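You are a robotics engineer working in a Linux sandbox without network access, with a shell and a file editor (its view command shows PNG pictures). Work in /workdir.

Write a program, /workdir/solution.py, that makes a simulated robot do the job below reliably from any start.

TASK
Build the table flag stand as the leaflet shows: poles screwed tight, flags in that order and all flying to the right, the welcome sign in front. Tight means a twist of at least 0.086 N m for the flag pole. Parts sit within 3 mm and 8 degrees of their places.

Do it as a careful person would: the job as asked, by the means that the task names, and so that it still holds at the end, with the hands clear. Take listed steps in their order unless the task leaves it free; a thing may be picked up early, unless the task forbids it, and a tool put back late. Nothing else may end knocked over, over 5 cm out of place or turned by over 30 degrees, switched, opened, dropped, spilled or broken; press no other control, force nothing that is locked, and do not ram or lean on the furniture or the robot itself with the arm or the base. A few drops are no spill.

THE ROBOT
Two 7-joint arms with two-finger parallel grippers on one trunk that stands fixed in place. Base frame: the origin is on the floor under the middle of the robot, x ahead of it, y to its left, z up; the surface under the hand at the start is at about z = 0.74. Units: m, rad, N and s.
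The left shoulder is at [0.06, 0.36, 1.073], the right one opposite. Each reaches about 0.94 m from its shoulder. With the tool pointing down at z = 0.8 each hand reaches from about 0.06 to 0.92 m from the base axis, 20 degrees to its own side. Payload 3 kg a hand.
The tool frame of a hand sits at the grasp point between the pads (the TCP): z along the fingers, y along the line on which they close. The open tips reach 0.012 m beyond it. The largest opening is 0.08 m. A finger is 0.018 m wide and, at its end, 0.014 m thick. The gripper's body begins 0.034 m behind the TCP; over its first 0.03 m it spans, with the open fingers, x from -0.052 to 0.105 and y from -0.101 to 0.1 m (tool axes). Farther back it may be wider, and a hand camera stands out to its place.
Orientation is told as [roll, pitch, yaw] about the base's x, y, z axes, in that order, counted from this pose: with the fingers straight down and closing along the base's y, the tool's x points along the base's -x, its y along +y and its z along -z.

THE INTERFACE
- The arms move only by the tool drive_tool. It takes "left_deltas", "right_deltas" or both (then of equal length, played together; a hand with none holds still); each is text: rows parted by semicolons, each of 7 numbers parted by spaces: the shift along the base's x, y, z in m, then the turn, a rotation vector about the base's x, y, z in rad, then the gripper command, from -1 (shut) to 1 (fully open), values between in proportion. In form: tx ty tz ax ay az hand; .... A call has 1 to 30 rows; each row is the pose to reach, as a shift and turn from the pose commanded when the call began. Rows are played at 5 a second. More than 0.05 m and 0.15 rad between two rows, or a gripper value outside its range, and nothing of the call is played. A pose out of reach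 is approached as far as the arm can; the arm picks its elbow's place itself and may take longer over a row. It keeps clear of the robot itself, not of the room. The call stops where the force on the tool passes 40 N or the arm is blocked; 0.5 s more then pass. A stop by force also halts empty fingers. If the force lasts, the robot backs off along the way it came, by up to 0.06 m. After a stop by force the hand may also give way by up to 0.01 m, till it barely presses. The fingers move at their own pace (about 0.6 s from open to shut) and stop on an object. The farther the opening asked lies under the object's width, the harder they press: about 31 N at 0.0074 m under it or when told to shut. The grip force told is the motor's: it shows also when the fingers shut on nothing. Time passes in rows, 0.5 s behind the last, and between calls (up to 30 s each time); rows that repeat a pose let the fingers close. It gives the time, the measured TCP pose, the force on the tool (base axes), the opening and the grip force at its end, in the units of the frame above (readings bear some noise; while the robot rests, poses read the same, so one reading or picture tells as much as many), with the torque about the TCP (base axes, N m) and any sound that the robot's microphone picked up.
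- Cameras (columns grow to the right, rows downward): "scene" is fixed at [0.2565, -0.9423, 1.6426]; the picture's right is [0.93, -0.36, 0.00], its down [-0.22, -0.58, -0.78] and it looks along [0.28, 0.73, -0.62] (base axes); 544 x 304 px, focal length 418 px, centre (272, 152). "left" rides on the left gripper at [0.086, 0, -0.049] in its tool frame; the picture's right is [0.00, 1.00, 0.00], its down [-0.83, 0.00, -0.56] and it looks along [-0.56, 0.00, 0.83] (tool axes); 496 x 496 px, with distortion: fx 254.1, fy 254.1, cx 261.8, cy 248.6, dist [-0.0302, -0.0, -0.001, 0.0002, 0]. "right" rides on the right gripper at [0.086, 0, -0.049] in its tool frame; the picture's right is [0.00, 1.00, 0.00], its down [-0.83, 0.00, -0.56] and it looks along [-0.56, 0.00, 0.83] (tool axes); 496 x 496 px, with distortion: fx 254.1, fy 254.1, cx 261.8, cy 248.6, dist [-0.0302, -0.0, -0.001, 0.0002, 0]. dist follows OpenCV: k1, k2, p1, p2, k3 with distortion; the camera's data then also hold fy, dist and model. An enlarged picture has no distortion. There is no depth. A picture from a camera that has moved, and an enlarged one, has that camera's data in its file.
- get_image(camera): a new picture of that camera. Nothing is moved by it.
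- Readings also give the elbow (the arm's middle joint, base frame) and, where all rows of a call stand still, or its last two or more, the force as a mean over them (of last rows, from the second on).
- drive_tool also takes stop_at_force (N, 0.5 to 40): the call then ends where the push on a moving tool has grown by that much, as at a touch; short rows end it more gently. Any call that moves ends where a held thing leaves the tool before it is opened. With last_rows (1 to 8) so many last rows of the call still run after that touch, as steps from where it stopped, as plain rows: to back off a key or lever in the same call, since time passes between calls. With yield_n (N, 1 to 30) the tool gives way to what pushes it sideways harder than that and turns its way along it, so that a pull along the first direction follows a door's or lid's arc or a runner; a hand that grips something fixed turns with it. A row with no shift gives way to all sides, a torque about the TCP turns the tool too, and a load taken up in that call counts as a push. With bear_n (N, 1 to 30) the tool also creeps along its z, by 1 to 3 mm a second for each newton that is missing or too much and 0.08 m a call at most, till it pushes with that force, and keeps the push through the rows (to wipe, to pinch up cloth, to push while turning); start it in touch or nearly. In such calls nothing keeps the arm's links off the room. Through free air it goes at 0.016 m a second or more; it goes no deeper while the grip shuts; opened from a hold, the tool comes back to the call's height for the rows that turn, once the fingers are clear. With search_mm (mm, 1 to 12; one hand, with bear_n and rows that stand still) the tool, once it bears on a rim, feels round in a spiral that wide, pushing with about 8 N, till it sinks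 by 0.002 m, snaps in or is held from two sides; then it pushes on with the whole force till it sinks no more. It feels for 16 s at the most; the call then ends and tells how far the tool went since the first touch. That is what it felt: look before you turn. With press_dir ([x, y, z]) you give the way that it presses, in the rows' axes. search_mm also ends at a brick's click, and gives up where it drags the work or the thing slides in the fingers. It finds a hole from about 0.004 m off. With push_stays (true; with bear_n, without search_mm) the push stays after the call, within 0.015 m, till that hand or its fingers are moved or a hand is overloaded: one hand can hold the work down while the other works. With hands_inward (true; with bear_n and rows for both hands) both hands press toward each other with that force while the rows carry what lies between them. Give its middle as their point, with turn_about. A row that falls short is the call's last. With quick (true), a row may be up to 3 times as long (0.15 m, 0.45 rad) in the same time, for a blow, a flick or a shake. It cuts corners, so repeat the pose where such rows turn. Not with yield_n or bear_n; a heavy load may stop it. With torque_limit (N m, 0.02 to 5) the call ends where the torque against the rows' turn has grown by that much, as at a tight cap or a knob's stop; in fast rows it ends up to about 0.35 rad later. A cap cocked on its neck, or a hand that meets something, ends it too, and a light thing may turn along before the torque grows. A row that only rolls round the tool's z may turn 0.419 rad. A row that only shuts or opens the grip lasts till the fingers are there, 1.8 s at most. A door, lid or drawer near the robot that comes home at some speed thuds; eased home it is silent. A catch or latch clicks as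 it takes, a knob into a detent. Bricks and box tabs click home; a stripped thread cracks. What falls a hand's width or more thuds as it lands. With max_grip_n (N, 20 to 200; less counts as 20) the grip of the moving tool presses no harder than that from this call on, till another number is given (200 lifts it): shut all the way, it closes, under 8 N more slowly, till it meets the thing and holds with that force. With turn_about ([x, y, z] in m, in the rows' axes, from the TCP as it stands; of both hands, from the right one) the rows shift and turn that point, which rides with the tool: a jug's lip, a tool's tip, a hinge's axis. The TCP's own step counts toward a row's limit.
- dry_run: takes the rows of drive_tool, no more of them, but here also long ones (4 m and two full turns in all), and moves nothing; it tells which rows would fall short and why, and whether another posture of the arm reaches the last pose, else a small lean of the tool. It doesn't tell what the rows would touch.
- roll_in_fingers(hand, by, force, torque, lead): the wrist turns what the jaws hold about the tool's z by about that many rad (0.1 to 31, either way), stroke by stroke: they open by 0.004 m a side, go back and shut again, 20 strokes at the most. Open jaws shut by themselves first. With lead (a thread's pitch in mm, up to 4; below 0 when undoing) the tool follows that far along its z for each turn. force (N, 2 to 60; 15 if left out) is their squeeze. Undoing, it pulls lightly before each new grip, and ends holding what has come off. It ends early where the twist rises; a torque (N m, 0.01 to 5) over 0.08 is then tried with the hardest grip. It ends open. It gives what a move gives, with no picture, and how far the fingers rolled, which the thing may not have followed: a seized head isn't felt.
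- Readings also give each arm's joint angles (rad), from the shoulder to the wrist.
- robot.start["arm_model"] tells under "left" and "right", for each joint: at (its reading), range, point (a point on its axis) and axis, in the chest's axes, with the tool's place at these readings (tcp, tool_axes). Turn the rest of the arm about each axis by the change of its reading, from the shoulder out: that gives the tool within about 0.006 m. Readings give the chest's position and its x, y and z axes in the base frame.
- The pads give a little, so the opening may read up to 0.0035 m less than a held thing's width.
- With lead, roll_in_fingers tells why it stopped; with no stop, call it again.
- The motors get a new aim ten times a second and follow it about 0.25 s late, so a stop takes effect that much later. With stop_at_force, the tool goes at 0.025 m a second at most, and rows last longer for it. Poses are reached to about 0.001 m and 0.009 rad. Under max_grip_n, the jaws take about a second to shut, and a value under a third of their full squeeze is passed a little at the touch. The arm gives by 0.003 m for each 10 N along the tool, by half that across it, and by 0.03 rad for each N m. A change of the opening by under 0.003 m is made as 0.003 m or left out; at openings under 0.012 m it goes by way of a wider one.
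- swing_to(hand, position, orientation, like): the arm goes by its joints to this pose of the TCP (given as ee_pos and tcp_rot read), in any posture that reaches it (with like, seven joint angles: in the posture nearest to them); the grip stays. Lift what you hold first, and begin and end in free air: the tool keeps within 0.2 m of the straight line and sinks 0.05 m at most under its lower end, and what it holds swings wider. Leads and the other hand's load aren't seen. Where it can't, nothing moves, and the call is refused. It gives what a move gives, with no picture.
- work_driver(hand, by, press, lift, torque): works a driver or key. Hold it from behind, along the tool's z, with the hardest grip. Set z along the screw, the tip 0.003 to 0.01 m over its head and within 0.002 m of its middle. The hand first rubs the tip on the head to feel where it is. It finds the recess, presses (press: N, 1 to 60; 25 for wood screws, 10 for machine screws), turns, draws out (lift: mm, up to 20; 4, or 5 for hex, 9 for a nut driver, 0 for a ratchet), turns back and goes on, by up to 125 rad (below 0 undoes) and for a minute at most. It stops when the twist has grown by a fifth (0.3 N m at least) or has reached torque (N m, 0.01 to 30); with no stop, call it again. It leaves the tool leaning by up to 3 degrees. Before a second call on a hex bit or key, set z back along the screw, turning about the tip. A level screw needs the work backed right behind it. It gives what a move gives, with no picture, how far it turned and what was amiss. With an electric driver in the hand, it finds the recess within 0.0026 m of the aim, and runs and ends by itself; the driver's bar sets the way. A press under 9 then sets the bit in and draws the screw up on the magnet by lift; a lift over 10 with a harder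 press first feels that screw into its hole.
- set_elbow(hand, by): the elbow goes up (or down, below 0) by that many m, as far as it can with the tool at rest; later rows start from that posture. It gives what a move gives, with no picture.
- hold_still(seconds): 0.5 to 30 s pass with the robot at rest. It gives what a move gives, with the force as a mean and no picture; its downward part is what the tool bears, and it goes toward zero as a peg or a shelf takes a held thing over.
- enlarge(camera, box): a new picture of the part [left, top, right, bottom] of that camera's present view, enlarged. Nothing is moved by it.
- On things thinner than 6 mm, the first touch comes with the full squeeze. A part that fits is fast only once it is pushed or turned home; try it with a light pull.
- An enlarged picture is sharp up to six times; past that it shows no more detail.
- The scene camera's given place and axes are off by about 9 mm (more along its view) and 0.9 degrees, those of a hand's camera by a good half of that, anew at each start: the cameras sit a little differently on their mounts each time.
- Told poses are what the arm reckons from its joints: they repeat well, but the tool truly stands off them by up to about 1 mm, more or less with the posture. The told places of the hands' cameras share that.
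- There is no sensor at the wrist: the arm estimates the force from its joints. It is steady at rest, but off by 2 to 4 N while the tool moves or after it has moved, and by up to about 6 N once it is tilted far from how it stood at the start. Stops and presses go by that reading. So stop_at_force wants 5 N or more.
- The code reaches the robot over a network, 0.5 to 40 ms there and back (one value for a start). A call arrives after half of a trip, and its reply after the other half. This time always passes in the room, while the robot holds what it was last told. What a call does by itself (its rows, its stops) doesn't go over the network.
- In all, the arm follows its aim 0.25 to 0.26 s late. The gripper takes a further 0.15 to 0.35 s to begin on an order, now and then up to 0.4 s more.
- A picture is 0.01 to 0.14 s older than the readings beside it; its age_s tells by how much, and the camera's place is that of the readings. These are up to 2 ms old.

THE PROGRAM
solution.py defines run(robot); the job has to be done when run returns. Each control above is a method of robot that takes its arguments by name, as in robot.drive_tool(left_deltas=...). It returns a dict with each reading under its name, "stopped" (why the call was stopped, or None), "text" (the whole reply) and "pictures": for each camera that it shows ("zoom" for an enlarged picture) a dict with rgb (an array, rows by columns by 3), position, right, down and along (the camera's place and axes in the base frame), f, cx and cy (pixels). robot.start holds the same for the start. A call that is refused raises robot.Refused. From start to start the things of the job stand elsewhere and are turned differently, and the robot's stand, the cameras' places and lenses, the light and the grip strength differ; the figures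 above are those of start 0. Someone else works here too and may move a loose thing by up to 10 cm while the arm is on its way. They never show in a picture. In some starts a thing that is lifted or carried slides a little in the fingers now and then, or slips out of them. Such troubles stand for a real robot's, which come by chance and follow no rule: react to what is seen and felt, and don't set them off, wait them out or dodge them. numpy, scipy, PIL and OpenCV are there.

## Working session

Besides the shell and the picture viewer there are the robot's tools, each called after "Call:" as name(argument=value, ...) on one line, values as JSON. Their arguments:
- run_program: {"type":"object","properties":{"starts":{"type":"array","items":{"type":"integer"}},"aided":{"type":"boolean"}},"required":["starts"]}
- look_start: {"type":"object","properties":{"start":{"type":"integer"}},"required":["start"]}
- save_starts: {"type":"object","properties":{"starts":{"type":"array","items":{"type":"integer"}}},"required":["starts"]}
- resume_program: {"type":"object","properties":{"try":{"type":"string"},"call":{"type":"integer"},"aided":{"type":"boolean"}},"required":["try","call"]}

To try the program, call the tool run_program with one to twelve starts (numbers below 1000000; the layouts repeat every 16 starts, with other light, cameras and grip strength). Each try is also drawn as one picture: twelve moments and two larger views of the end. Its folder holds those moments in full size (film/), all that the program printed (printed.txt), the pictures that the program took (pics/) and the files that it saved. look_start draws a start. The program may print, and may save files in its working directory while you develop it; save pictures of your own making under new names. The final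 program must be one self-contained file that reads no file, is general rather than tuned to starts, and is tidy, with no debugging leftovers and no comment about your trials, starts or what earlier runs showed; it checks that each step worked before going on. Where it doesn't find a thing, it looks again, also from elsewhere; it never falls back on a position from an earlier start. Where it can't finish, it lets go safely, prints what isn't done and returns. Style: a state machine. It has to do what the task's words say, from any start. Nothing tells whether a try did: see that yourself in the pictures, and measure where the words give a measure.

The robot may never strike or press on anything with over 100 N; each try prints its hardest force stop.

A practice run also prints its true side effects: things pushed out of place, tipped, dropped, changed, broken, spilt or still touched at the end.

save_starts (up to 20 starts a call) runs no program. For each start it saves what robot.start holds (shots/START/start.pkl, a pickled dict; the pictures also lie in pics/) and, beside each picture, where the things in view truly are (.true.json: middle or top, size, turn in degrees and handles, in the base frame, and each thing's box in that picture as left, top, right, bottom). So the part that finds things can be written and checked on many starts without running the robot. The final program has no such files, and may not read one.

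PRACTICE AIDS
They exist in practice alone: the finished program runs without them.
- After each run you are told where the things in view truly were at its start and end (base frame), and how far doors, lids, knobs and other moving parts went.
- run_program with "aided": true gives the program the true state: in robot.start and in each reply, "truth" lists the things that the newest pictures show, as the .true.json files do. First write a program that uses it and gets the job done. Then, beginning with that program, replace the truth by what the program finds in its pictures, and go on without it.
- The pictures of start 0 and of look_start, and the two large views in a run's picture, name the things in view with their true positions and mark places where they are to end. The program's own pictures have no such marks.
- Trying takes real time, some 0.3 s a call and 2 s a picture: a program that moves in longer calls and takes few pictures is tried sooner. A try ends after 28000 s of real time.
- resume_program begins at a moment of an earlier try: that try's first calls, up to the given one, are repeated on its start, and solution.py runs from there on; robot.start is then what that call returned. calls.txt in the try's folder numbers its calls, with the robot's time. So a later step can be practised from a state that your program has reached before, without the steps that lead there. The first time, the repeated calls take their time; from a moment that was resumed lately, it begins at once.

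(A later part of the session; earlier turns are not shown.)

Call:
run_program(starts=[68,69,70,71,72,73,74,75,76,77,78,79])

```text
start 68: the program ran to its end; ended at 2154 s after 1024 calls; force stops 0; side effects: none; picture: runs/051_start68/film.png
truly, at the start (base frame, m): weighted flag base middle [0.508, 0.063, 0.764], turned -94.0 degrees; rosette middle [0.769, 0.058, 0.744], turned 90.0 degrees; table flag middle [0.82, -0.078, 0.784], turned -94.0 degrees; ball finial middle [0.637, -0.221, 0.755], turned -29.0 degrees; rosette middle [0.64, 0.57, 0.744], turned -47.0 degrees; table flag middle [0.78, -0.075, 0.784], turned -94.0 degrees; ball finial middle [0.581, -0.193, 0.755], turned 134.0 degrees; rosette middle [0.534, 0.409, 0.744], turned 35.0 degrees; table flag middle [0.74, -0.073, 0.784], turned -94.0 degrees; ball finial middle [0.731, -0.234, 0.755], turned 157.0 degrees; rosette middle [0.386, 0.277, 0.744], turned 59.0 degrees; table flag middle [0.7, -0.07, 0.784], turned -94.0 degrees; welcome sign middle [0.655, -0.073, 0.764], turned -94.0 degrees; flag pole middle [0.66, 0.457, 0.839], turned 98.0 degrees; flag pole middle [0.729, 0.466, 0.839], turned 98.0 degrees; flag pole middle [0.669, 0.387, 0.839], turned 98.0 degrees
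truly, at the end (base frame, m): weighted flag base middle [0.507, 0.064, 0.764], turned -94.0 degrees; rosette middle [0.503, -0.086, 0.774], turned 115.0 degrees; table flag middle [0.524, 0.173, 0.922], turned -94.0 degrees; ball finial middle [0.519, 0.112, 0.967], turned -107.0 degrees; rosette middle [0.526, 0.213, 0.774], turned -87.0 degrees; table flag middle [0.515, 0.073, 0.921], turned -95.0 degrees; ball finial middle [0.527, 0.212, 0.967], turned 41.0 degrees; rosette middle [0.518, 0.113, 0.774], turned -6.0 degrees; table flag middle [0.509, -0.026, 0.921], turned -93.0 degrees; ball finial middle [0.504, -0.086, 0.967], turned -174.0 degrees; rosette middle [0.511, 0.014, 0.774], turned 116.0 degrees; table flag middle [0.501, -0.126, 0.921], turned -94.0 degrees; ball finial middle [0.512, 0.013, 0.967], turned 41.0 degrees; welcome sign middle [0.477, 0.065, 0.778], turned 86.0 degrees; flag pole middle [0.504, -0.087, 0.871], turned 19.0 degrees; flag pole middle [0.511, 0.013, 0.871], turned 126.0 degrees
                                                                                                                                                                                                                                                                                                                                                                                                                                                                                                                                                                                                                                                                                                                                                                                                                                                                                                                                                                                                                                                                                                                                                                                                                                                                                                                                                                                                            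                                                                                                                                                                                                                                                                                                                                                                                                                                                                                                                                                                                                                                                                                                                                                                                                                                                                                                                                                                                               
SUM 1024 17 w3095 431 MEND; 485!FIT flag: slip; 530 PICK_UP; 541 HAND_OVER; 660!TAKE finial: slip; 826!FIT sign: slip; 867 PICK_UP; 882 HAND_OVER; 901!PUT_DOWN sign: slip; 944 PICK_UP

start 69: the program ran to its end; ended at 1799 s after 824 calls; force stops 0; side effects: none; picture: runs/051_start69/film.png
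truly, at the start (base frame, m): weighted flag base middle [0.529, 0.207, 0.764], turned -99.0 degrees; rosette middle [0.652, 0.321, 0.744], turned 83.0 degrees; table flag middle [0.815, 0.03, 0.784], turned -81.0 degrees; ball finial middle [0.518, -0.094, 0.755], turned 101.0 degrees; rosette middle [0.755, 0.258, 0.744], turned 58.0 degrees; table flag middle [0.775, 0.024, 0.784], turned -81.0 degrees; ball finial middle [0.686, 0.149, 0.755], turned 94.0 degrees; rosette middle [0.756, 0.172, 0.744], turned 23.0 degrees; table flag middle [0.736, 0.018, 0.784], turned -81.0 degrees; ball finial middle [0.506, -0.045, 0.755], turned 150.0 degrees; rosette middle [0.816, -0.134, 0.744], turned 175.0 degrees; table flag middle [0.696, 0.012, 0.784], turned -81.0 degrees; ball finial middle [0.736, -0.141, 0.755], turned 37.0 degrees; welcome sign middle [0.653, 0.0, 0.764], turned -81.0 degrees; flag pole middle [0.643, 0.545, 0.839], turned 81.0 degrees; flag pole middle [0.712, 0.534, 0.839], turned 81.0 degrees
truly, at the end (base frame, m): weighted flag base middle [0.529, 0.206, 0.764], turned -100.0 degrees; rosette middle [0.545, 0.255, 0.774], turned 73.0 degrees; table flag middle [0.555, 0.314, 0.921], turned -100.0 degrees; ball finial middle [0.562, 0.353, 0.967], turned 151.0 degrees; rosette middle [0.512, 0.057, 0.774], turned 78.0 degrees; table flag middle [0.539, 0.215, 0.921], turned -98.0 degrees; ball finial middle [0.529, 0.156, 0.967], turned 71.0 degrees; rosette middle [0.529, 0.156, 0.774], turned 27.0 degrees; table flag middle [0.522, 0.116, 0.921], turned -99.0 degrees; ball finial middle [0.545, 0.254, 0.967], turned -171.0 degrees; rosette middle [0.562, 0.353, 0.774], turned 178.0 degrees; table flag middle [0.506, 0.018, 0.921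], turned -99.0 degrees; ball finial middle [0.512, 0.057, 0.967], turned 30.0 degrees; welcome sign middle [0.5, 0.21, 0.778], turned 80.0 degrees; flag pole middle [0.512, 0.057, 0.871], turned 35.0 degrees; flag pole middle [0.562, 0.353, 0.871], turned 35.0 degrees
                                                                                                                                                                                                                                                                                                                                                                                                                                                                                                                                                                                                                                                                                                                                                                                                                                                                                                                                                                                                                                                                                                                                                                                                                                                                                                                                                                                                                                                                                                                                                                                                                                                                                                                                                                                                                                                                                                                                                                                                                                                                                                                                                                                                                  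                                                                                                                                                                                                                                                                         
SUM 824 17 w2657 84!TAKE rosette: a rosette is not where it was expected; 466 MEND; 704!TAKE sign: slip

start 70: the program ran to its end; ended at 1943 s after 914 calls; force stops 0; side effects: none; picture: runs/051_start70/film.png
truly, at the start (base frame, m): weighted flag base middle [0.615, 0.2, 0.764], turned -90.0 degrees; rosette middle [0.463, 0.218, 0.744], turned 61.0 degrees; table flag middle [0.86, -0.065, 0.784], turned -90.0 degrees; ball finial middle [0.442, 0.087, 0.755], turned 139.0 degrees; rosette middle [0.79, 0.227, 0.744], turned 175.0 degrees; table flag middle [0.82, -0.065, 0.784], turned -90.0 degrees; ball finial middle [0.397, -0.081, 0.755], turned 82.0 degrees; rosette middle [0.83, 0.37, 0.744], turned -90.0 degrees; table flag middle [0.78, -0.065, 0.784], turned -90.0 degrees; ball finial middle [0.697, -0.233, 0.755], turned -3.0 degrees; rosette middle [0.713, 0.257, 0.744], turned -68.0 degrees; table flag middle [0.74, -0.065, 0.784], turned -90.0 degrees; ball finial middle [0.559, -0.052, 0.755], turned -135.0 degrees; welcome sign middle [0.695, -0.07, 0.764], turned -90.0 degrees; flag pole middle [0.53, 0.584, 0.839], turned 80.0 degrees; flag pole middle [0.599, 0.572, 0.839], turned 80.0 degrees
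truly, at the end (base frame, m): weighted flag base middle [0.614, 0.199, 0.764], turned -90.0 degrees; rosette middle [0.622, 0.149, 0.774], turned 46.0 degrees; table flag middle [0.622, 0.31, 0.921], turned -89.0 degrees; ball finial middle [0.622, 0.349, 0.967], turned 108.0 degrees; rosette middle [0.622, 0.05, 0.774], turned 160.0 degrees; table flag middle [0.622, 0.21, 0.921], turned -90.0 degrees; ball finial middle [0.623, 0.149, 0.967], turned 116.0 degrees; rosette middle [0.621, 0.35, 0.774], turned -112.0 degrees; table flag middle [0.623, 0.11, 0.921], turned -90.0 degrees; ball finial middle [0.623, 0.05, 0.967], turned 26.0 degrees; rosette middle [0.622, 0.249, 0.774], turned 67.0 degrees; table flag middle [0.622, 0.01, 0.921], turned -90.0 degrees; ball finial middle [0.622, 0.249, 0.967], turned 15.0 degrees; welcome sign middle [0.584, 0.2, 0.778], turned -90.0 degrees; flag pole middle [0.623, 0.049, 0.871], turned 50.0 degrees; flag pole middle [0.622, 0.349, 0.871], turned 33.0 degrees
                                                                                                                                                                                                                                                                                                                                                                                                                                                                                                                                                                                                                                                                                                                                                                                                                                                                                                                                                                                                                                                                                                                                                                                                                                                                                                                                                                                                                            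                                                                                                                                                                                                                                                                                                                                                                                                                                                                                                                                                                                                                                                                                                                                                                                                                                                                                                     
SUM 914 17 w2889 570!FIT finial: a flag is not where it was expected; 630!FIT finial: a pole is not where it was expected; 665!FIT finial: a flag is not where it was expected; 721!FIT finial: a flag is not where it was expected; 850 MEND; 877 MEND; 897 MEND

start 71: the program ran to its end; ended at 2104 s after 982 calls; force stops 0; side effects: none; picture: runs/051_start71/film.png
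truly, at the start (base frame, m): weighted flag base middle [0.623, 0.214, 0.764], turned -89.0 degrees; rosette middle [0.572, 0.587, 0.744], turned -50.0 degrees; table flag middle [0.858, -0.062, 0.784], turned -88.0 degrees; ball finial middle [0.565, -0.147, 0.755], turned -61.0 degrees; rosette middle [0.718, 0.198, 0.744], turned -115.0 degrees; table flag middle [0.818, -0.064, 0.784], turned -88.0 degrees; ball finial middle [0.543, 0.006, 0.755], turned 44.0 degrees; rosette middle [0.813, 0.128, 0.744], turned 60.0 degrees; table flag middle [0.778, -0.065, 0.784], turned -88.0 degrees; ball finial middle [0.638, -0.05, 0.755], turned 146.0 degrees; rosette middle [0.494, 0.375, 0.744], turned 93.0 degrees; table flag middle [0.738, -0.067, 0.784], turned -88.0 degrees; ball finial middle [0.777, -0.205, 0.755], turned -171.0 degrees; welcome sign middle [0.693, -0.074, 0.764], turned -88.0 degrees; flag pole middle [0.655, 0.525, 0.839], turned 90.0 degrees; flag pole middle [0.725, 0.525, 0.839], turned 90.0 degrees
truly, at the end (base frame, m): weighted flag base middle [0.622, 0.216, 0.764], turned -89.0 degrees; rosette middle [0.628, 0.366, 0.774], turned -94.0 degrees; table flag middle [0.629, 0.326, 0.921], turned -88.0 degrees; ball finial middle [0.631, 0.166, 0.967], turned -15.0 degrees; rosette middle [0.633, 0.066, 0.774], turned 8.0 degrees; table flag middle [0.63, 0.226, 0.921], turned -89.0 degrees; ball finial middle [0.628, 0.365, 0.967], turned -1.0 degrees; rosette middle [0.631, 0.166, 0.774], turned 40.0 degrees; table flag middle [0.632, 0.126, 0.921], turned -88.0 degrees; ball finial middle [0.63, 0.266, 0.967], turned -174.0 degrees; rosette middle [0.63, 0.266, 0.774], turned 63.0 degrees; table flag middle [0.635, 0.026,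 0.921], turned -87.0 degrees; ball finial middle [0.633, 0.066, 0.967], turned -169.0 degrees; welcome sign middle [0.593, 0.215, 0.778], turned 91.0 degrees; flag pole middle [0.633, 0.066, 0.871], turned 75.0 degrees; flag pole middle [0.628, 0.366, 0.871], turned 44.0 degrees
                                                                                                                                                                                                                                                                                                                                                                                                                                                                                                                                                                                                                                                                                                                                                                                                                                                                                                                                                                                                                                                                                                                                                                                                                                                                                                                                                                                                                                                                                                                                                                                                                                                                                                                                                                                                                                                                                                                                                                                                                                                                                                                                                                                                       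                     
SUM 982 17 w2987 162!TAKE finial: a finial is not where it was expected; 218!FIT pole: the left arm did not arrive (it fell short); 681!FIT sign: slip; 726 PICK_UP; 738!PICK_UP sign: the fingers missed the sign; 782 PICK_UP; 793!PICK_UP sign: the fingers missed the sign; 835 PICK_UP; 847!PICK_UP sign: the fingers missed the sign; 891 PICK_UP; 901 HAND_OVER

start 72: the program ran to its end; ended at 1721 s after 679 calls; force stops 0; side effects: none; picture: runs/051_start72/film.png
truly, at the start (base frame, m): weighted flag base middle [0.565, 0.1, 0.764], turned -90.0 degrees; rosette middle [0.699, 0.16, 0.744], turned -140.0 degrees; table flag middle [0.821, -0.168, 0.784], turned -92.0 degrees; ball finial middle [0.361, 0.008, 0.755], turned -153.0 degrees; rosette middle [0.476, -0.011, 0.744], turned -75.0 degrees; table flag middle [0.781, -0.167, 0.784], turned -92.0 degrees; ball finial middle [0.709, 0.071, 0.755], turned 173.0 degrees; rosette middle [0.756, -0.003, 0.744], turned -84.0 degrees; table flag middle [0.741, -0.165, 0.784], turned -92.0 degrees; ball finial middle [0.475, -0.06, 0.755], turned 43.0 degrees; rosette middle [0.68, -0.047, 0.744], turned -122.0 degrees; table flag middle [0.701, -0.164, 0.784], turned -92.0 degrees; ball finial middle [0.629, -0.272, 0.755], turned -147.0 degrees; welcome sign middle [0.656, -0.168, 0.764], turned -92.0 degrees; flag pole middle [0.563, 0.473, 0.839], turned 50.0 degrees; flag pole middle [0.617, 0.429, 0.839], turned 50.0 degrees
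truly, at the end (base frame, m): weighted flag base middle [0.565, 0.101, 0.764], turned -90.0 degrees; rosette middle [0.573, 0.251, 0.774], turned -158.0 degrees; table flag middle [0.573, 0.211, 0.921], turned -89.0 degrees; rosette middle [0.573, 0.152, 0.774], turned -46.0 degrees; table flag middle [0.574, 0.111, 0.921], turned -90.0 degrees; ball finial middle [0.574, 0.15, 0.967], turned -108.0 degrees; rosette middle [0.573, 0.051, 0.774], turned -39.0 degrees; table flag middle [0.574, 0.011, 0.921], turned -89.0 degrees; ball finial middle [0.573, 0.25, 0.967], turned 15.0 degrees; rosette middle [0.574, -0.05, 0.774], turned -128.0 degrees; welcome sign middle [0.536, 0.101, 0.778], turned -90.0 degrees; flag pole middle [0.573, 0.051, 0.871], turned 38.0 degrees; flag pole middle [0.573, 0.151, 0.871], turned -53.0 degrees; flag pole middle [0.574, -0.049, 0.871], turned -52.0 degrees; flag pole middle [0.573, 0.251, 0.871], turned 23.0 degrees; pole holder middle [0.567, 0.424, 0.755], turned -130.0 degrees
                                                                                                                                                                                                                                                                                                                                                                                                                                                                                                                                                                                                                                                                                                                                                                                                                                                                                                                                                                                                                                                                                                                                                                                                                                                                                                                                                                                                                 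                                                                                                                                                                                                                                                                                                                                                                                                                                                                                                                                                                                                                                                                                                                                                                                                                                                                                                                                                                                                                                                                                                                                                                
SUM 679 17 w2693

start 73: the program ran to its end; ended at 1709 s after 770 calls; force stops 0; side effects: none; picture: runs/051_start73/film.png
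truly, at the start (base frame, m): weighted flag base middle [0.648, 0.109, 0.764], turned -85.0 degrees; rosette middle [0.79, 0.37, 0.744], turned -143.0 degrees; table flag middle [0.8, -0.179, 0.784], turned -89.0 degrees; ball finial middle [0.673, -0.291, 0.755], turned 56.0 degrees; rosette middle [0.485, 0.034, 0.744], turned -149.0 degrees; table flag middle [0.76, -0.18, 0.784], turned -89.0 degrees; ball finial middle [0.742, -0.061, 0.755], turned -174.0 degrees; rosette middle [0.789, 0.203, 0.744], turned 160.0 degrees; table flag middle [0.72, -0.18, 0.784], turned -89.0 degrees; ball finial middle [0.464, -0.144, 0.755], turned 98.0 degrees; rosette middle [0.798, -0.002, 0.744], turned -10.0 degrees; table flag middle [0.68, -0.181, 0.784], turned -89.0 degrees; ball finial middle [0.604, -0.288, 0.755], turned -162.0 degrees; welcome sign middle [0.635, -0.187, 0.764], turned -89.0 degrees; flag pole middle [0.622, 0.424, 0.839], turned 92.0 degrees; flag pole middle [0.692, 0.426, 0.839], turned 92.0 degrees
truly, at the end (base frame, m): weighted flag base middle [0.648, 0.109, 0.764], turned -85.0 degrees; rosette middle [0.641, 0.259, 0.774], turned -95.0 degrees; table flag middle [0.645, 0.22, 0.921], turned -85.0 degrees; ball finial middle [0.67, -0.039, 0.967], turned 43.0 degrees; rosette middle [0.669, -0.039, 0.774], turned -166.0 degrees; table flag middle [0.656, 0.12, 0.921], turned -83.0 degrees; ball finial middle [0.642, 0.259, 0.967], turned -162.0 degrees; rosette middle [0.66, 0.061, 0.774], turned -105.0 degrees; table flag middle [0.665, 0.021, 0.921], turned -83.0 degrees; ball finial middle [0.652, 0.159, 0.967], turned 130.0 degrees; rosette middle [0.651, 0.16, 0.774], turned -62.0 degrees; table flag middle [0.673, -0.079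, 0.921], turned -84.0 degrees; ball finial middle [0.66, 0.06, 0.967], turned 156.0 degrees; welcome sign middle [0.618, 0.106, 0.778], turned -85.0 degrees; flag pole middle [0.67, -0.04, 0.871], turned 41.0 degrees; flag pole middle [0.642, 0.259, 0.871], turned 69.0 degrees
                                                                                                                                                                                                                                                                                                                                                                                                                                                                                                                                                                                                                                                                                                                                                                                                                                                                                                                                                                                                                                                                                                                                                                                                                                                                                                                                                                                                                                                                                                                                                                                                                                                                                                                                                                                                                                                                                                                                                                                                                                                                                                                                                                                                         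                                                                                                                                                                                                                                                                                                                        
SUM 770 17 w2715 171!TAKE rosette: the fingers missed the rosette

start 74: the program ran to its end; ended at 2660 s after 1325 calls; force stops 0; side effects: none; picture: runs/051_start74/film.png
truly, at the start (base frame, m): weighted flag base middle [0.423, -0.127, 0.764], turned 101.0 degrees; rosette middle [0.825, 0.021, 0.744], turned 102.0 degrees; table flag middle [0.812, -0.249, 0.784], turned -92.0 degrees; ball finial middle [0.623, -0.383, 0.755], turned -107.0 degrees; rosette middle [0.731, 0.425, 0.744], turned -57.0 degrees; table flag middle [0.772, -0.248, 0.784], turned -92.0 degrees; ball finial middle [0.898, -0.116, 0.755], turned 120.0 degrees; rosette middle [0.588, 0.215, 0.744], turned 47.0 degrees; table flag middle [0.732, -0.246, 0.784], turned -92.0 degrees; ball finial middle [0.669, -0.407, 0.755], turned 31.0 degrees; rosette middle [0.717, -0.028, 0.744], turned -71.0 degrees; table flag middle [0.692, -0.244, 0.784], turned -92.0 degrees; ball finial middle [0.527, -0.504, 0.755], turned -1.0 degrees; welcome sign middle [0.647, -0.248, 0.764], turned -92.0 degrees; flag pole middle [0.738, 0.272, 0.839], turned 81.0 degrees; flag pole middle [0.807, 0.261, 0.839], turned 81.0 degrees
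truly, at the end (base frame, m): weighted flag base middle [0.423, -0.128, 0.764], turned 101.0 degrees; rosette middle [0.444, -0.276, 0.774], turned -41.0 degrees; table flag middle [0.437, -0.237, 0.921], turned 101.0 degrees; ball finial middle [0.406, -0.08, 0.967], turned -97.0 degrees; rosette middle [0.425, -0.178, 0.774], turned -122.0 degrees; table flag middle [0.417, -0.14, 0.921], turned 102.0 degrees; ball finial middle [0.445, -0.276, 0.967], turned -8.0 degrees; rosette middle [0.406, -0.08, 0.774], turned -28.0 degrees; table flag middle [0.397, -0.041, 0.921], turned 102.0 degrees; ball finial middle [0.386, 0.018, 0.967], turned 73.0 degrees; rosette middle [0.387, 0.018, 0.774], turned 33.0 degrees; table flag middle [0.379, 0.057, 0.921], turned 100.0 degrees; ball finial middle [0.425, -0.178, 0.967], turned -49.0 degrees; welcome sign middle [0.453, -0.122, 0.778], turned 101.0 degrees; flag pole middle [0.386, 0.018, 0.871], turned 30.0 degrees; flag pole middle [0.444, -0.276, 0.871], turned 3.0 degrees
                                                                                                                                                                                                                                                                                                                                                                                                                                                                                                                                                                                                                                                                                                                                                                                                                                                                                                                                                                                                                                                                                                                                                                                                                                                                                                                                                                                                          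                                                                                                                                                                                                                                                                                                                                                                                                                                                                                                                                                                   
SUM 1325 17 w3821 86!TAKE rosette: slip; 138!FIT rosette: slip; 303!PUT_DOWN finial: there is no room to put a finial down; 305 HAND_OVER; 305!HAND_OVER finial: the finial can't be handed over; 307 HAND_OVER; 307!HAND_OVER finial: the finial can't be handed over; 309 HAND_OVER; 309!HAND_OVER finial: the finial can't be handed over; 311 LAY_DOWN; 357 PICK_UP; 376 HAND_OVER; 518!FIT pole: slip; 797!FIT flag: slip; 840 PUSH; 877 PUSH; 926 PUSH; 973 PICK_UP; 984 HAND_OVER; 993!HAND_OVER flag: the flag has shifted in the fingers; 996 HAND_OVER; 1067!FIT finial: slip; 1110 PICK_UP; 1121 HAND_OVER

start 75: the program ran to its end; ended at 1783 s after 791 calls; force stops 0; side effects: none; picture: runs/051_start75/film.png
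truly, at the start (base frame, m): weighted flag base middle [0.56, 0.063, 0.764], turned -89.0 degrees; rosette middle [0.731, 0.229, 0.744], turned 168.0 degrees; table flag middle [0.822, -0.231, 0.784], turned -89.0 degrees; ball finial middle [0.636, -0.424, 0.755], turned 104.0 degrees; rosette middle [0.846, -0.048, 0.744], turned -87.0 degrees; table flag middle [0.782, -0.232, 0.784], turned -89.0 degrees; ball finial middle [0.522, -0.202, 0.755], turned -57.0 degrees; rosette middle [0.664, 0.102, 0.744], turned 152.0 degrees; table flag middle [0.742, -0.233, 0.784], turned -89.0 degrees; ball finial middle [0.475, -0.017, 0.755], turned 73.0 degrees; rosette middle [0.453, 0.089, 0.744], turned 102.0 degrees; table flag middle [0.702, -0.233, 0.784], turned -89.0 degrees; ball finial middle [0.644, -0.038, 0.755], turned -89.0 degrees; welcome sign middle [0.657, -0.24, 0.764], turned -89.0 degrees; flag pole middle [0.624, 0.392, 0.839], turned 84.0 degrees; flag pole middle [0.693, 0.385, 0.839], turned 84.0 degrees
truly, at the end (base frame, m): weighted flag base middle [0.559, 0.063, 0.764], turned -90.0 degrees; rosette middle [0.567, 0.114, 0.774], turned 158.0 degrees; table flag middle [0.566, 0.174, 0.921], turned -90.0 degrees; ball finial middle [0.569, -0.086, 0.967], turned 136.0 degrees; rosette middle [0.567, 0.214, 0.774], turned -161.0 degrees; table flag middle [0.567, 0.074, 0.921], turned -89.0 degrees; ball finial middle [0.567, 0.113, 0.967], turned -148.0 degrees; rosette middle [0.568, 0.013, 0.774], turned -82.0 degrees; table flag middle [0.569, -0.026, 0.921], turned -88.0 degrees; ball finial middle [0.567, 0.213, 0.967], turned 27.0 degrees; rosette middle [0.568, -0.087, 0.774], turned 8.0 degrees; table flag middle [0.569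, -0.126, 0.921], turned -89.0 degrees; ball finial middle [0.568, 0.013, 0.967], turned -85.0 degrees; welcome sign middle [0.53, 0.064, 0.778], turned -90.0 degrees; flag pole middle [0.568, -0.087, 0.871], turned 20.0 degrees; flag pole middle [0.566, 0.213, 0.871], turned 49.0 degrees
                                                                                                                                                                                                                                                                                                                                                                                                                                                                                                                                                                                                                                                                                                                                                                                                                                                                                                                                                                                                                                                                                                                                                                                                                                                                                                                                                                                                                                                                                                                                                                                                                                                                                                                                                                                                                                                                                                                                                                                                                                                                                                                                                                                              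                                                                                                                                                                                                                                                                   
SUM 791 17 w2806 224!TAKE finial: slip; 267 PICK_UP; 282 HAND_OVER; 606!FIT finial: a flag is not where it was expected; 758 MEND

start 76: the program ran to its end; ended at 1750 s after 755 calls; force stops 0; side effects: none; picture: runs/051_start76/film.png
truly, at the start (base frame, m): weighted flag base middle [0.491, 0.196, 0.764], turned 67.0 degrees; rosette middle [0.521, 0.441, 0.744], turned 65.0 degrees; table flag middle [0.819, -0.099, 0.784], turned -89.0 degrees; ball finial middle [0.681, 0.286, 0.755], turned -149.0 degrees; rosette middle [0.658, 0.112, 0.744], turned 22.0 degrees; table flag middle [0.779, -0.099, 0.784], turned -89.0 degrees; ball finial middle [0.489, -0.102, 0.755], turned 175.0 degrees; rosette middle [0.462, -0.051, 0.744], turned 81.0 degrees; table flag middle [0.739, -0.099, 0.784], turned -89.0 degrees; ball finial middle [0.761, 0.073, 0.755], turned 139.0 degrees; rosette middle [0.734, 0.28, 0.744], turned -85.0 degrees; table flag middle [0.699, -0.1, 0.784], turned -89.0 degrees; ball finial middle [0.503, -0.168, 0.755], turned -25.0 degrees; welcome sign middle [0.654, -0.106, 0.764], turned -89.0 degrees; flag pole middle [0.684, 0.479, 0.839], turned 87.0 degrees; flag pole middle [0.754, 0.476, 0.839], turned 87.0 degrees
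truly, at the end (base frame, m): weighted flag base middle [0.49, 0.196, 0.764], turned 67.0 degrees; rosette middle [0.424, 0.06, 0.774], turned 45.0 degrees; table flag middle [0.44, 0.098, 0.921], turned 68.0 degrees; ball finial middle [0.464, 0.154, 0.967], turned -110.0 degrees; rosette middle [0.503, 0.244, 0.774], turned 13.0 degrees; table flag middle [0.478, 0.19, 0.921], turned 68.0 degrees; rosette middle [0.541, 0.338, 0.774], turned 118.0 degrees; table flag middle [0.518, 0.282, 0.921], turned 67.0 degrees; ball finial middle [0.425, 0.061, 0.967], turned 130.0 degrees; rosette middle [0.464, 0.153, 0.774], turned -109.0 degrees; table flag middle [0.556, 0.374, 0.921], turned 68.0 degrees; ball finial middle [0.542, 0.337, 0.967], turned -48.0 degrees; welcome sign middle [0.518, 0.184, 0.778], turned 67.0 degrees; flag pole middle [0.541, 0.337, 0.871], turned 76.0 degrees; flag pole middle [0.425, 0.061, 0.871], turned 32.0 degrees; flag pole middle [0.503, 0.245, 0.871], turned 1.0 degrees
                                                                                                                                                                                                                                                                                                                                                                                                                                                                                                                                                                                                                                                                                                                                                                                                                                                                                                                                                                                                                                                                                                                                                                                                                                                                                                                                                                                                                              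                                                                                                                                                                                                                                                                                                                                                                                                                                                                                                                                                                                                                                                                                                                                                                                                                                                                                                                                                                                                                                                                                              
SUM 755 17 w2706 180!PUT_DOWN finial: slip; 223 PICK_UP; 234 HAND_OVER

start 77: the program ran to its end; ended at 1865 s after 761 calls; force stops 0; side effects: none; picture: runs/051_start77/film.png
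truly, at the start (base frame, m): weighted flag base middle [0.618, 0.259, 0.764], turned -93.0 degrees; rosette middle [0.725, 0.423, 0.744], turned 137.0 degrees; table flag middle [0.819, -0.022, 0.784], turned -93.0 degrees; ball finial middle [0.822, -0.178, 0.755], turned -148.0 degrees; rosette middle [0.866, 0.374, 0.744], turned -171.0 degrees; table flag middle [0.779, -0.02, 0.784], turned -93.0 degrees; ball finial middle [0.75, 0.095, 0.755], turned -85.0 degrees; rosette middle [0.746, 0.147, 0.744], turned -1.0 degrees; table flag middle [0.739, -0.018, 0.784], turned -93.0 degrees; ball finial middle [0.877, 0.224, 0.755], turned 119.0 degrees; rosette middle [0.78, 0.283, 0.744], turned -136.0 degrees; table flag middle [0.699, -0.016, 0.784], turned -93.0 degrees; ball finial middle [0.535, 0.084, 0.755], turned -11.0 degrees; welcome sign middle [0.653, -0.02, 0.764], turned -93.0 degrees; flag pole middle [0.564, 0.603, 0.839], turned 101.0 degrees; flag pole middle [0.633, 0.617, 0.839], turned 101.0 degrees
truly, at the end (base frame, m): weighted flag base middle [0.618, 0.26, 0.764], turned -93.0 degrees; rosette middle [0.628, 0.309, 0.774], turned 109.0 degrees; table flag middle [0.632, 0.369, 0.922], turned -93.0 degrees; ball finial middle [0.618, 0.11, 0.967], turned -77.0 degrees; rosette middle [0.633, 0.41, 0.774], turned 170.0 degrees; table flag middle [0.627, 0.27, 0.921], turned -92.0 degrees; ball finial middle [0.623, 0.209, 0.967], turned -126.0 degrees; rosette middle [0.617, 0.11, 0.774], turned -19.0 degrees; table flag middle [0.621, 0.17, 0.921], turned -92.0 degrees; ball finial middle [0.629, 0.309, 0.967], turned -139.0 degrees; rosette middle [0.623, 0.21, 0.774], turned -140.0 degrees; table flag middle [0.616, 0.07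, 0.921], turned -92.0 degrees; ball finial middle [0.634, 0.409, 0.967], turned -58.0 degrees; welcome sign middle [0.588, 0.261, 0.778], turned -93.0 degrees; flag pole middle [0.617, 0.11, 0.871], turned 56.0 degrees; flag pole middle [0.634, 0.409, 0.871], turned 58.0 degrees
                                                                                                                                                                                                                                                                                                                                                                                                                                                                                                                                                                                                                                                                                                                                                                                                                                                                                                                                                                                                                                                                                                                                                                                                                                                                                                                                                                                                                                                                                                                                                                                                                                                                                                                                                                                                                                                                                                                                                                                                                                                                                                                                                                                                       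                                                                                                                                                                                                                                                                                                                    
SUM 761 17 w2793 571!TAKE finial: a finial is not where it was expected

start 78: the program ran to its end; ended at 1641 s after 755 calls; force stops 0; side effects: none; picture: runs/051_start78/film.png
truly, at the start (base frame, m): weighted flag base middle [0.517, 0.092, 0.764], turned -21.0 degrees; rosette middle [0.518, 0.276, 0.744], turned 73.0 degrees; table flag middle [0.773, -0.125, 0.784], turned -91.0 degrees; ball finial middle [0.592, -0.24, 0.755], turned 111.0 degrees; rosette middle [0.711, 0.282, 0.744], turned 53.0 degrees; table flag middle [0.733, -0.125, 0.784], turned -91.0 degrees; ball finial middle [0.752, -0.002, 0.755], turned 6.0 degrees; rosette middle [0.639, 0.281, 0.744], turned 38.0 degrees; table flag middle [0.693, -0.124, 0.784], turned -91.0 degrees; ball finial middle [0.741, 0.083, 0.755], turned -93.0 degrees; rosette middle [0.802, 0.161, 0.744], turned 115.0 degrees; table flag middle [0.653, -0.124, 0.784], turned -91.0 degrees; ball finial middle [0.544, -0.121, 0.755], turned -33.0 degrees; welcome sign middle [0.608, -0.129, 0.764], turned -91.0 degrees; flag pole middle [0.625, 0.472, 0.839], turned 100.0 degrees; flag pole middle [0.694, 0.484, 0.839], turned 100.0 degrees
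truly, at the end (base frame, m): weighted flag base middle [0.517, 0.093, 0.764], turned -21.0 degrees; rosette middle [0.566, 0.083, 0.774], turned 82.0 degrees; table flag middle [0.417, 0.141, 0.921], turned -22.0 degrees; ball finial middle [0.66, 0.046, 0.967], turned 168.0 degrees; rosette middle [0.38, 0.156, 0.774], turned 31.0 degrees; table flag middle [0.51, 0.105, 0.921], turned -21.0 degrees; ball finial middle [0.473, 0.12, 0.967], turned 12.0 degrees; rosette middle [0.473, 0.119, 0.774], turned -89.0 degrees; table flag middle [0.604, 0.069, 0.921], turned -20.0 degrees; ball finial middle [0.38, 0.156, 0.967], turned 15.0 degrees; rosette middle [0.66, 0.046, 0.774], turned 47.0 degrees; table flag middle [0.697, 0.031, 0.921], turned -21.0 degrees; ball finial middle [0.566, 0.083, 0.967], turned 64.0 degrees; welcome sign middle [0.507, 0.065, 0.778], turned -22.0 degrees; flag pole middle [0.66, 0.046, 0.871], turned 48.0 degrees; flag pole middle [0.566, 0.082, 0.871], turned 90.0 degrees
                                                                                                                                                                                                                                                                                                                                                                                                                                                                                                                                                                                                                                                                                                                                                                                                                                                                                                                                                                                                                                                                                                                                                                                                                                                                                                                                                                                                                             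                                                                                                                                                                                                                                                                                                                                                                                                                                                                                                                                                                                                                                                                                                                                                                                                                                                                                                                                                                                                                                                                                                          
SUM 755 17 w2495 345!TAKE pole: slip; 633!TAKE finial: slip

start 79: the program ran to its end; ended at 1731 s after 749 calls; force stops 0; side effects: none; picture: runs/051_start79/film.png
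truly, at the start (base frame, m): weighted flag base middle [0.565, -0.05, 0.764], turned -90.0 degrees; rosette middle [0.461, 0.186, 0.744], turned 135.0 degrees; table flag middle [0.822, -0.296, 0.784], turned -87.0 degrees; ball finial middle [0.648, 0.051, 0.755], turned 39.0 degrees; rosette middle [0.435, -0.058, 0.744], turned -156.0 degrees; table flag middle [0.782, -0.298, 0.784], turned -87.0 degrees; ball finial middle [0.659, -0.445, 0.755], turned 19.0 degrees; rosette middle [0.679, 0.103, 0.744], turned 169.0 degrees; table flag middle [0.742, -0.3, 0.784], turned -87.0 degrees; ball finial middle [0.409, -0.229, 0.755], turned 109.0 degrees; rosette middle [0.678, -0.111, 0.744], turned -81.0 degrees; table flag middle [0.702, -0.302, 0.784], turned -87.0 degrees; ball finial middle [0.653, -0.063, 0.755], turned -80.0 degrees; welcome sign middle [0.657, -0.31, 0.764], turned -87.0 degrees; flag pole middle [0.617, 0.294, 0.839], turned 95.0 degrees; flag pole middle [0.687, 0.299, 0.839], turned 95.0 degrees
truly, at the end (base frame, m): weighted flag base middle [0.564, -0.05, 0.764], turned -90.0 degrees; rosette middle [0.572, 0.0, 0.774], turned 120.0 degrees; table flag middle [0.572, 0.061, 0.921], turned -88.0 degrees; ball finial middle [0.572, 0.0, 0.967], turned -37.0 degrees; rosette middle [0.574, -0.199, 0.774], turned -66.0 degrees; table flag middle [0.572, -0.039, 0.921], turned -89.0 degrees; ball finial middle [0.573, -0.099, 0.967], turned 33.0 degrees; rosette middle [0.571, 0.101, 0.774], turned 153.0 degrees; table flag middle [0.573, -0.139, 0.921], turned -88.0 degrees; ball finial middle [0.573, -0.199, 0.967], turned 141.0 degrees; rosette middle [0.571, -0.099, 0.774], turned -142.0 degrees; table flag middle [0.574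, -0.239, 0.921], turned -88.0 degrees; ball finial middle [0.571, 0.1, 0.967], turned 27.0 degrees; welcome sign middle [0.534, -0.049, 0.778], turned 90.0 degrees; flag pole middle [0.573, -0.2, 0.871], turned 14.0 degrees; flag pole middle [0.572, -0.1, 0.871], turned 106.0 degrees
                                                                                                                                                                                                                                                                                                                                                                                                                                                                                                                                                                                                                                                                                                                                                                                                                                                                                                                                                                                                                                                                                                                                                                                                                                                                                                                                                                                                                                                                                                                                                                                                                                                                                                                                                                                                                                                                                                                                                                                                                                                                                                                                                                                                  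                                                                                                                                                                                                                                                                                             
SUM 749 17 w2616 615!PUT_DOWN sign: a sign is not where it was expected; 656 PICK_UP; 669 HAND_OVER
```

```bash
cd /workdir; cp -r src src_bak7; cat src/g_search.py
```

```text
# ------------------------------------------------------------------ parts that have gone astray

FLOORS = TABLE + MM * np.array([0, 6, 16, 30])      # the table, and the fixtures' tops, holes and slots
HALF_TURNS = [turn(math.pi * axis) for axis in np.eye(3)]
SEARCH_RADIUS = {"rosette": 0.05, "pole": 0.17, "flag": 0.09, "finial": 0.05, "sign": 0.10}

# What is printed on both faces of the flat parts: the pen's width and its strokes, in mm from the face's middle.
# The waves on the blue flag look the same upside down.
PRINTS = {"yellow": (9, [[(x, -10), (x, top)] for x, top in ((-13, -7), (0, 2), (13, 11))]),
          "red": (3, [[(x, 16), (x + 11, 0), (x, -16)] for x in (-19, -6, 8)]),
          "green": (13, [[dot, dot] for dot in ((0, 10), (-10, -8), (10, -8))]),
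          "blue": (1, [[(-24, 0), (24, 0)]]),
          "sign": (10, [[(-38, 5), (38, 5)]])}


def membership(thing, scale):
    """A function of the tints that is 1 on a thing and 0 elsewhere, for pictures with so many pixels per metre."""
    def is_flag(a, b, light):
        return ramp(np.hypot(a - FLAG_TINTS[thing.colour][0], b - FLAG_TINTS[thing.colour][1]), 0.55, 0.35)

    def is_metal(a, b, light):
        return is_brass(a, b, light) * ramp(b - a, 0.2, 0.4)

    def is_sign(a, b, light):
        """Lying, it is brighter than the table; standing, only its top edge and its print show."""
        levels = np.uint8(np.clip(128 + 80 * light, 0, 255))
        grey = ramp(np.hypot(a, 0.7 * b), 0.16, 0.08)
        return np.maximum(is_paper(a, b, light), grey * ramp(cv2.absdiff(levels, cv2.medianBlur(levels, size)), 6.0, 14.0))

    size = 2 * round(6 * MM * scale) + 1
    member = is_flag if thing.colour else is_sign if thing.kind == "sign" else is_metal
    gap = cv2.getStructuringElement(cv2.MORPH_ELLIPSE, (3, 3) if thing.kind in ROUND else (size, size))
    return lambda *tints: cv2.morphologyEx(np.float32(member(*tints)), cv2.MORPH_CLOSE, gap)


def sightings(survey, thing, clutter):
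    """The places where a survey shows a part's colour, the likeliest first."""
    member, radius = membership(thing, 750), SEARCH_RADIUS[thing.kind]
    score = np.max([survey.over_ring(survey.level(TABLE + height, member)[0], 0, 6 * MM if thing.kind in ROUND else 15 * MM)
                    for height in MM * np.array([6, 20, 36, 52])], 0)
    cells = np.dstack([survey.x, survey.y])
    score *= ramp(KDTree(clutter[:, :2]).query(cells, distance_upper_bound=0.03)[0], -0.01, 0.03)
    score /= 1 + (np.linalg.norm(cells - thing.pose.p[:2], axis=2) / 0.25) ** 2
    places = []
    for _ in range(3):
        places.append(survey.peak(score)[0])
        score[survey.within(places[-1], radius)] = 0
    if all(flat_distance(place, thing.pose.p) > radius / 2 for place in places):
        places.insert(int(thing.kind != "sign"), at_height(thing.pose.p, TABLE))     # a standing sign hardly shows
    return places


@functools.cache
def probes(kind):
    """The middle of a part, and from there some points inside it and some just round its outline."""
    corners = np.concatenate(SHAPES[kind])
    axes = [np.arange(low - 7 * MM, high + 7 * MM, 1.5 * MM) for low, high in zip(corners.min(0), corners.max(0))]
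    if kind not in ROUND:
        axes[1] = [0.0]
    grid = np.random.default_rng(0).permutation(np.stack(np.meshgrid(*axes), -1).reshape(-1, 3))
    depth = np.min([(np.c_[grid, np.ones(len(grid))] @ ConvexHull(piece).equations.T).max(1) for piece in SHAPES[kind]], 0)
    middle = grid[depth < 0].mean(0)
    return middle, grid[depth < 0][:90] - middle, grid[np.abs(depth - 4.5 * MM) < 2 * MM][:90] - middle


class Patches:
    """The patches of a part's colour that the known pieces leave in some pictures of a place."""

    def __init__(self, views, thing, place, known):
        self.views, self.thing, self.place, self.maps = views, thing, place, []
        for view in views:
            clear = 1 - np.float32(cv2.dilate(view.cover(known + view.hand_pieces()), np.ones((5, 5), np.uint8)))
            member = membership(thing, view.scale(place))(*view.tints())
            self.maps.append(cv2.GaussianBlur(np.dstack([member * clear, clear]), (0, 0), 1.2 * MM * view.scale(place)))
        self.middle, self.inner, self.outer = probes(thing.kind)

    def at(self, points):
        """In what share of the pictures that show them the points have the part's colour."""
        sums = sum(cv2.remap(maps, np.float32(np.clip(view.project(points), -9, 999)), None, cv2.INTER_LINEAR)
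                   for view, maps in zip(self.views, self.maps))
        return sums[..., 0] / np.maximum(sums[..., 1], len(self.views) / 2)

    def match(self, centres, axes):
        """How well the part would fill a patch, for a stack of poses of its middle; it has to rest on something."""
        points = centres[:, None] + np.r_[self.inner, self.outer] @ axes.transpose(0, 2, 1)
        inside, outside = np.split(self.at(points), [len(self.inner)], axis=1)
        lowest = points[:, :len(self.inner), 2].min(1) - TABLE
        return inside.mean(1) - 0.6 * outside.mean(1) - 20 * np.abs(lowest - np.clip(lowest, 0, 0.04))

    def best_pose(self):
        """Tries many poses at random, and improves fewer and fewer of the best in ever smaller steps."""
        rng, radius = np.random.default_rng(0), SEARCH_RADIUS[self.thing.kind]
        extent = np.linalg.norm(self.inner, axis=1).max()
        cells = at_height(self.place, TABLE) + rng.uniform((-radius, -radius, 0), (radius, radius, 0.11), (600, 500, 3))
        weights = self.at(cells).ravel().astype(float) ** 8 + 1e-12
        centres = rng.choice(cells.reshape(-1, 3), 8000, p=weights / weights.sum())
        axes = Rotation.from_quat(rng.normal(size=(8000, 4))).as_matrix()
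        scores = self.match(centres, axes)
        for count, step in ((500, 0.25), (250, 0.15), (100, 0.08), (40, 0.04), (20, 0.02)):
            best = np.argsort(-scores)[:count]
            centres, axes, scores = centres[best], axes[best], scores[best]
            for _ in range(16):
                moves = step * rng.normal(size=(count, 6)) * rng.uniform(0, 1, (count, 6)) ** 2
                turned = axes @ Rotation.from_rotvec(2 * moves[:, 3:]).as_matrix()
                shifted = centres + extent * np.einsum("nij,nj->ni", turned, moves[:, :3])
                values = self.match(shifted, turned)
                better = values > scores
                centres[better], axes[better], scores[better] = shifted[better], turned[better], values[better]
        return Pose(centres[scores.argmax()], axes[scores.argmax()]) @ Pose(-self.middle)


def overturned(thing, pose, half_turn):
    """A pose turned end over end, so that the thing fills nearly the same room."""
    corners = np.concatenate(thing.shape)
    middle = (corners.min(0) + corners.max(0)) / 2
    return pose @ Pose(middle, half_turn) @ Pose(-middle)


def legibility(views, thing, pose):
    """How much better a flat part's print reads in this pose than upside down, from -1 to 1."""
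    width, strokes = PRINTS[thing.colour or thing.kind]
    half = np.array([34, 22] if thing.colour else [52, 13])
    template = np.zeros(2 * half[::-1] + 1, np.float32)
    cv2.polylines(template, [np.int32(stroke) + half for stroke in strokes], False, 1.0, width)
    middle, thickness = thing.shape[-1].mean(0), np.ptp(thing.shape[-1][:, 1])
    x, z = MM * np.array(np.meshgrid(*(np.arange(-n - 3, n + 4) for n in half)))
    margins, weights = [], []
    for view in views:
        facing = -unit(pose.inverse()(view.eye.p) - middle)[1]
        pixels = view.project(pose(middle + np.sign(facing) * np.dstack([x, 0 * x - thickness / 2, z * np.sign(facing)])))
        light = cv2.remap(view.tints()[2], np.float32(pixels), None, cv2.INTER_LINEAR, borderMode=cv2.BORDER_REPLICATE)
        ink = np.abs(light - np.median(light, axis=1, keepdims=True))
        right, wrong = (cv2.matchTemplate(ink, np.ascontiguousarray(way), cv2.TM_CCOEFF_NORMED).max()
                        for way in (template, template[::-1, ::-1]))
        margins.append(right - wrong)
        weights.append(facing ** 2 * max(right, wrong, 0.01) ** 2)
    return np.dot(margins, weights) / (sum(weights) + 0.02)


def right_way_up(views, thing, pose):
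    """Of the two poses that a flat part's outline allows, the one its print speaks for, else the one nearer to its last."""
    other, corners = overturned(thing, pose, HALF_TURNS[0]), np.concatenate(thing.shape)
    near, far = (np.linalg.norm(it(corners) - thing.pose(corners), axis=1).mean() for it in (pose, other))
    return pose if legibility(views, thing, pose) + 0.04 * np.sign(far - near) > 0 else other


def at_rest(thing, pose):
    """A measured pose, made upright and set onto a floor if it is nearly so."""
    corners = np.concatenate(thing.shape)
    if thing.kind == "rosette" and pose.R[2, 2] < 0:      # its two faces can't be told apart
        pose = overturned(thing, pose, HALF_TURNS[0])
    if pose.R[2, 2] > math.cos(0.14):
        top = corners[:, 2].max() * UP
        pose = Pose(pose(top) - top, yawed(pose.yaw))
    gap = min(FLOORS - pose(corners)[:, 2].min(), key=abs)
    return pose.raised(gap) if abs(gap) < 3 * MM or pose(corners)[:, 2].min() < TABLE else pose


def locate(views, thing, place, known):
    """The pose of a part near a place, in whatever attitude; None if the pictures don't show it."""
    patches = Patches(views, thing, place, known)
    rough = patches.best_pose()
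    guesses, shape = [rough, overturned(thing, rough, HALF_TURNS[0 if thing.kind in ROUND else 2])], thing.shape
    spread = (3, 3, 3, 100, 100, 0 if thing.kind in ROUND else 100)
    if thing.kind == "sign":
        guesses = [rough if rough.R[2, 2] > 0 else overturned(thing, rough, HALF_TURNS[0])]
        if rough.lean < 0.6:
            shape, spread = SIGN_EDGE, (3, 3, 3, 0, 50, 50)
    fits = [(guess, 0.0) for guess in guesses]
    for reach in (5 * MM, 2 * MM):
        fits = [fit(views, shape, pose, thing.feature, spread, reach, known, Pose(np.concatenate(shape).mean(0)))
                for pose, _ in fits]
    pose, quality = max(fits, key=lambda found: found[1])
    if quality < 0.65 or patches.match(pose(patches.middle)[None], pose.R[None])[0] < 0.39:
        return None
    return at_rest(thing, pose if thing.kind in ROUND else right_way_up(views, thing, pose))
```

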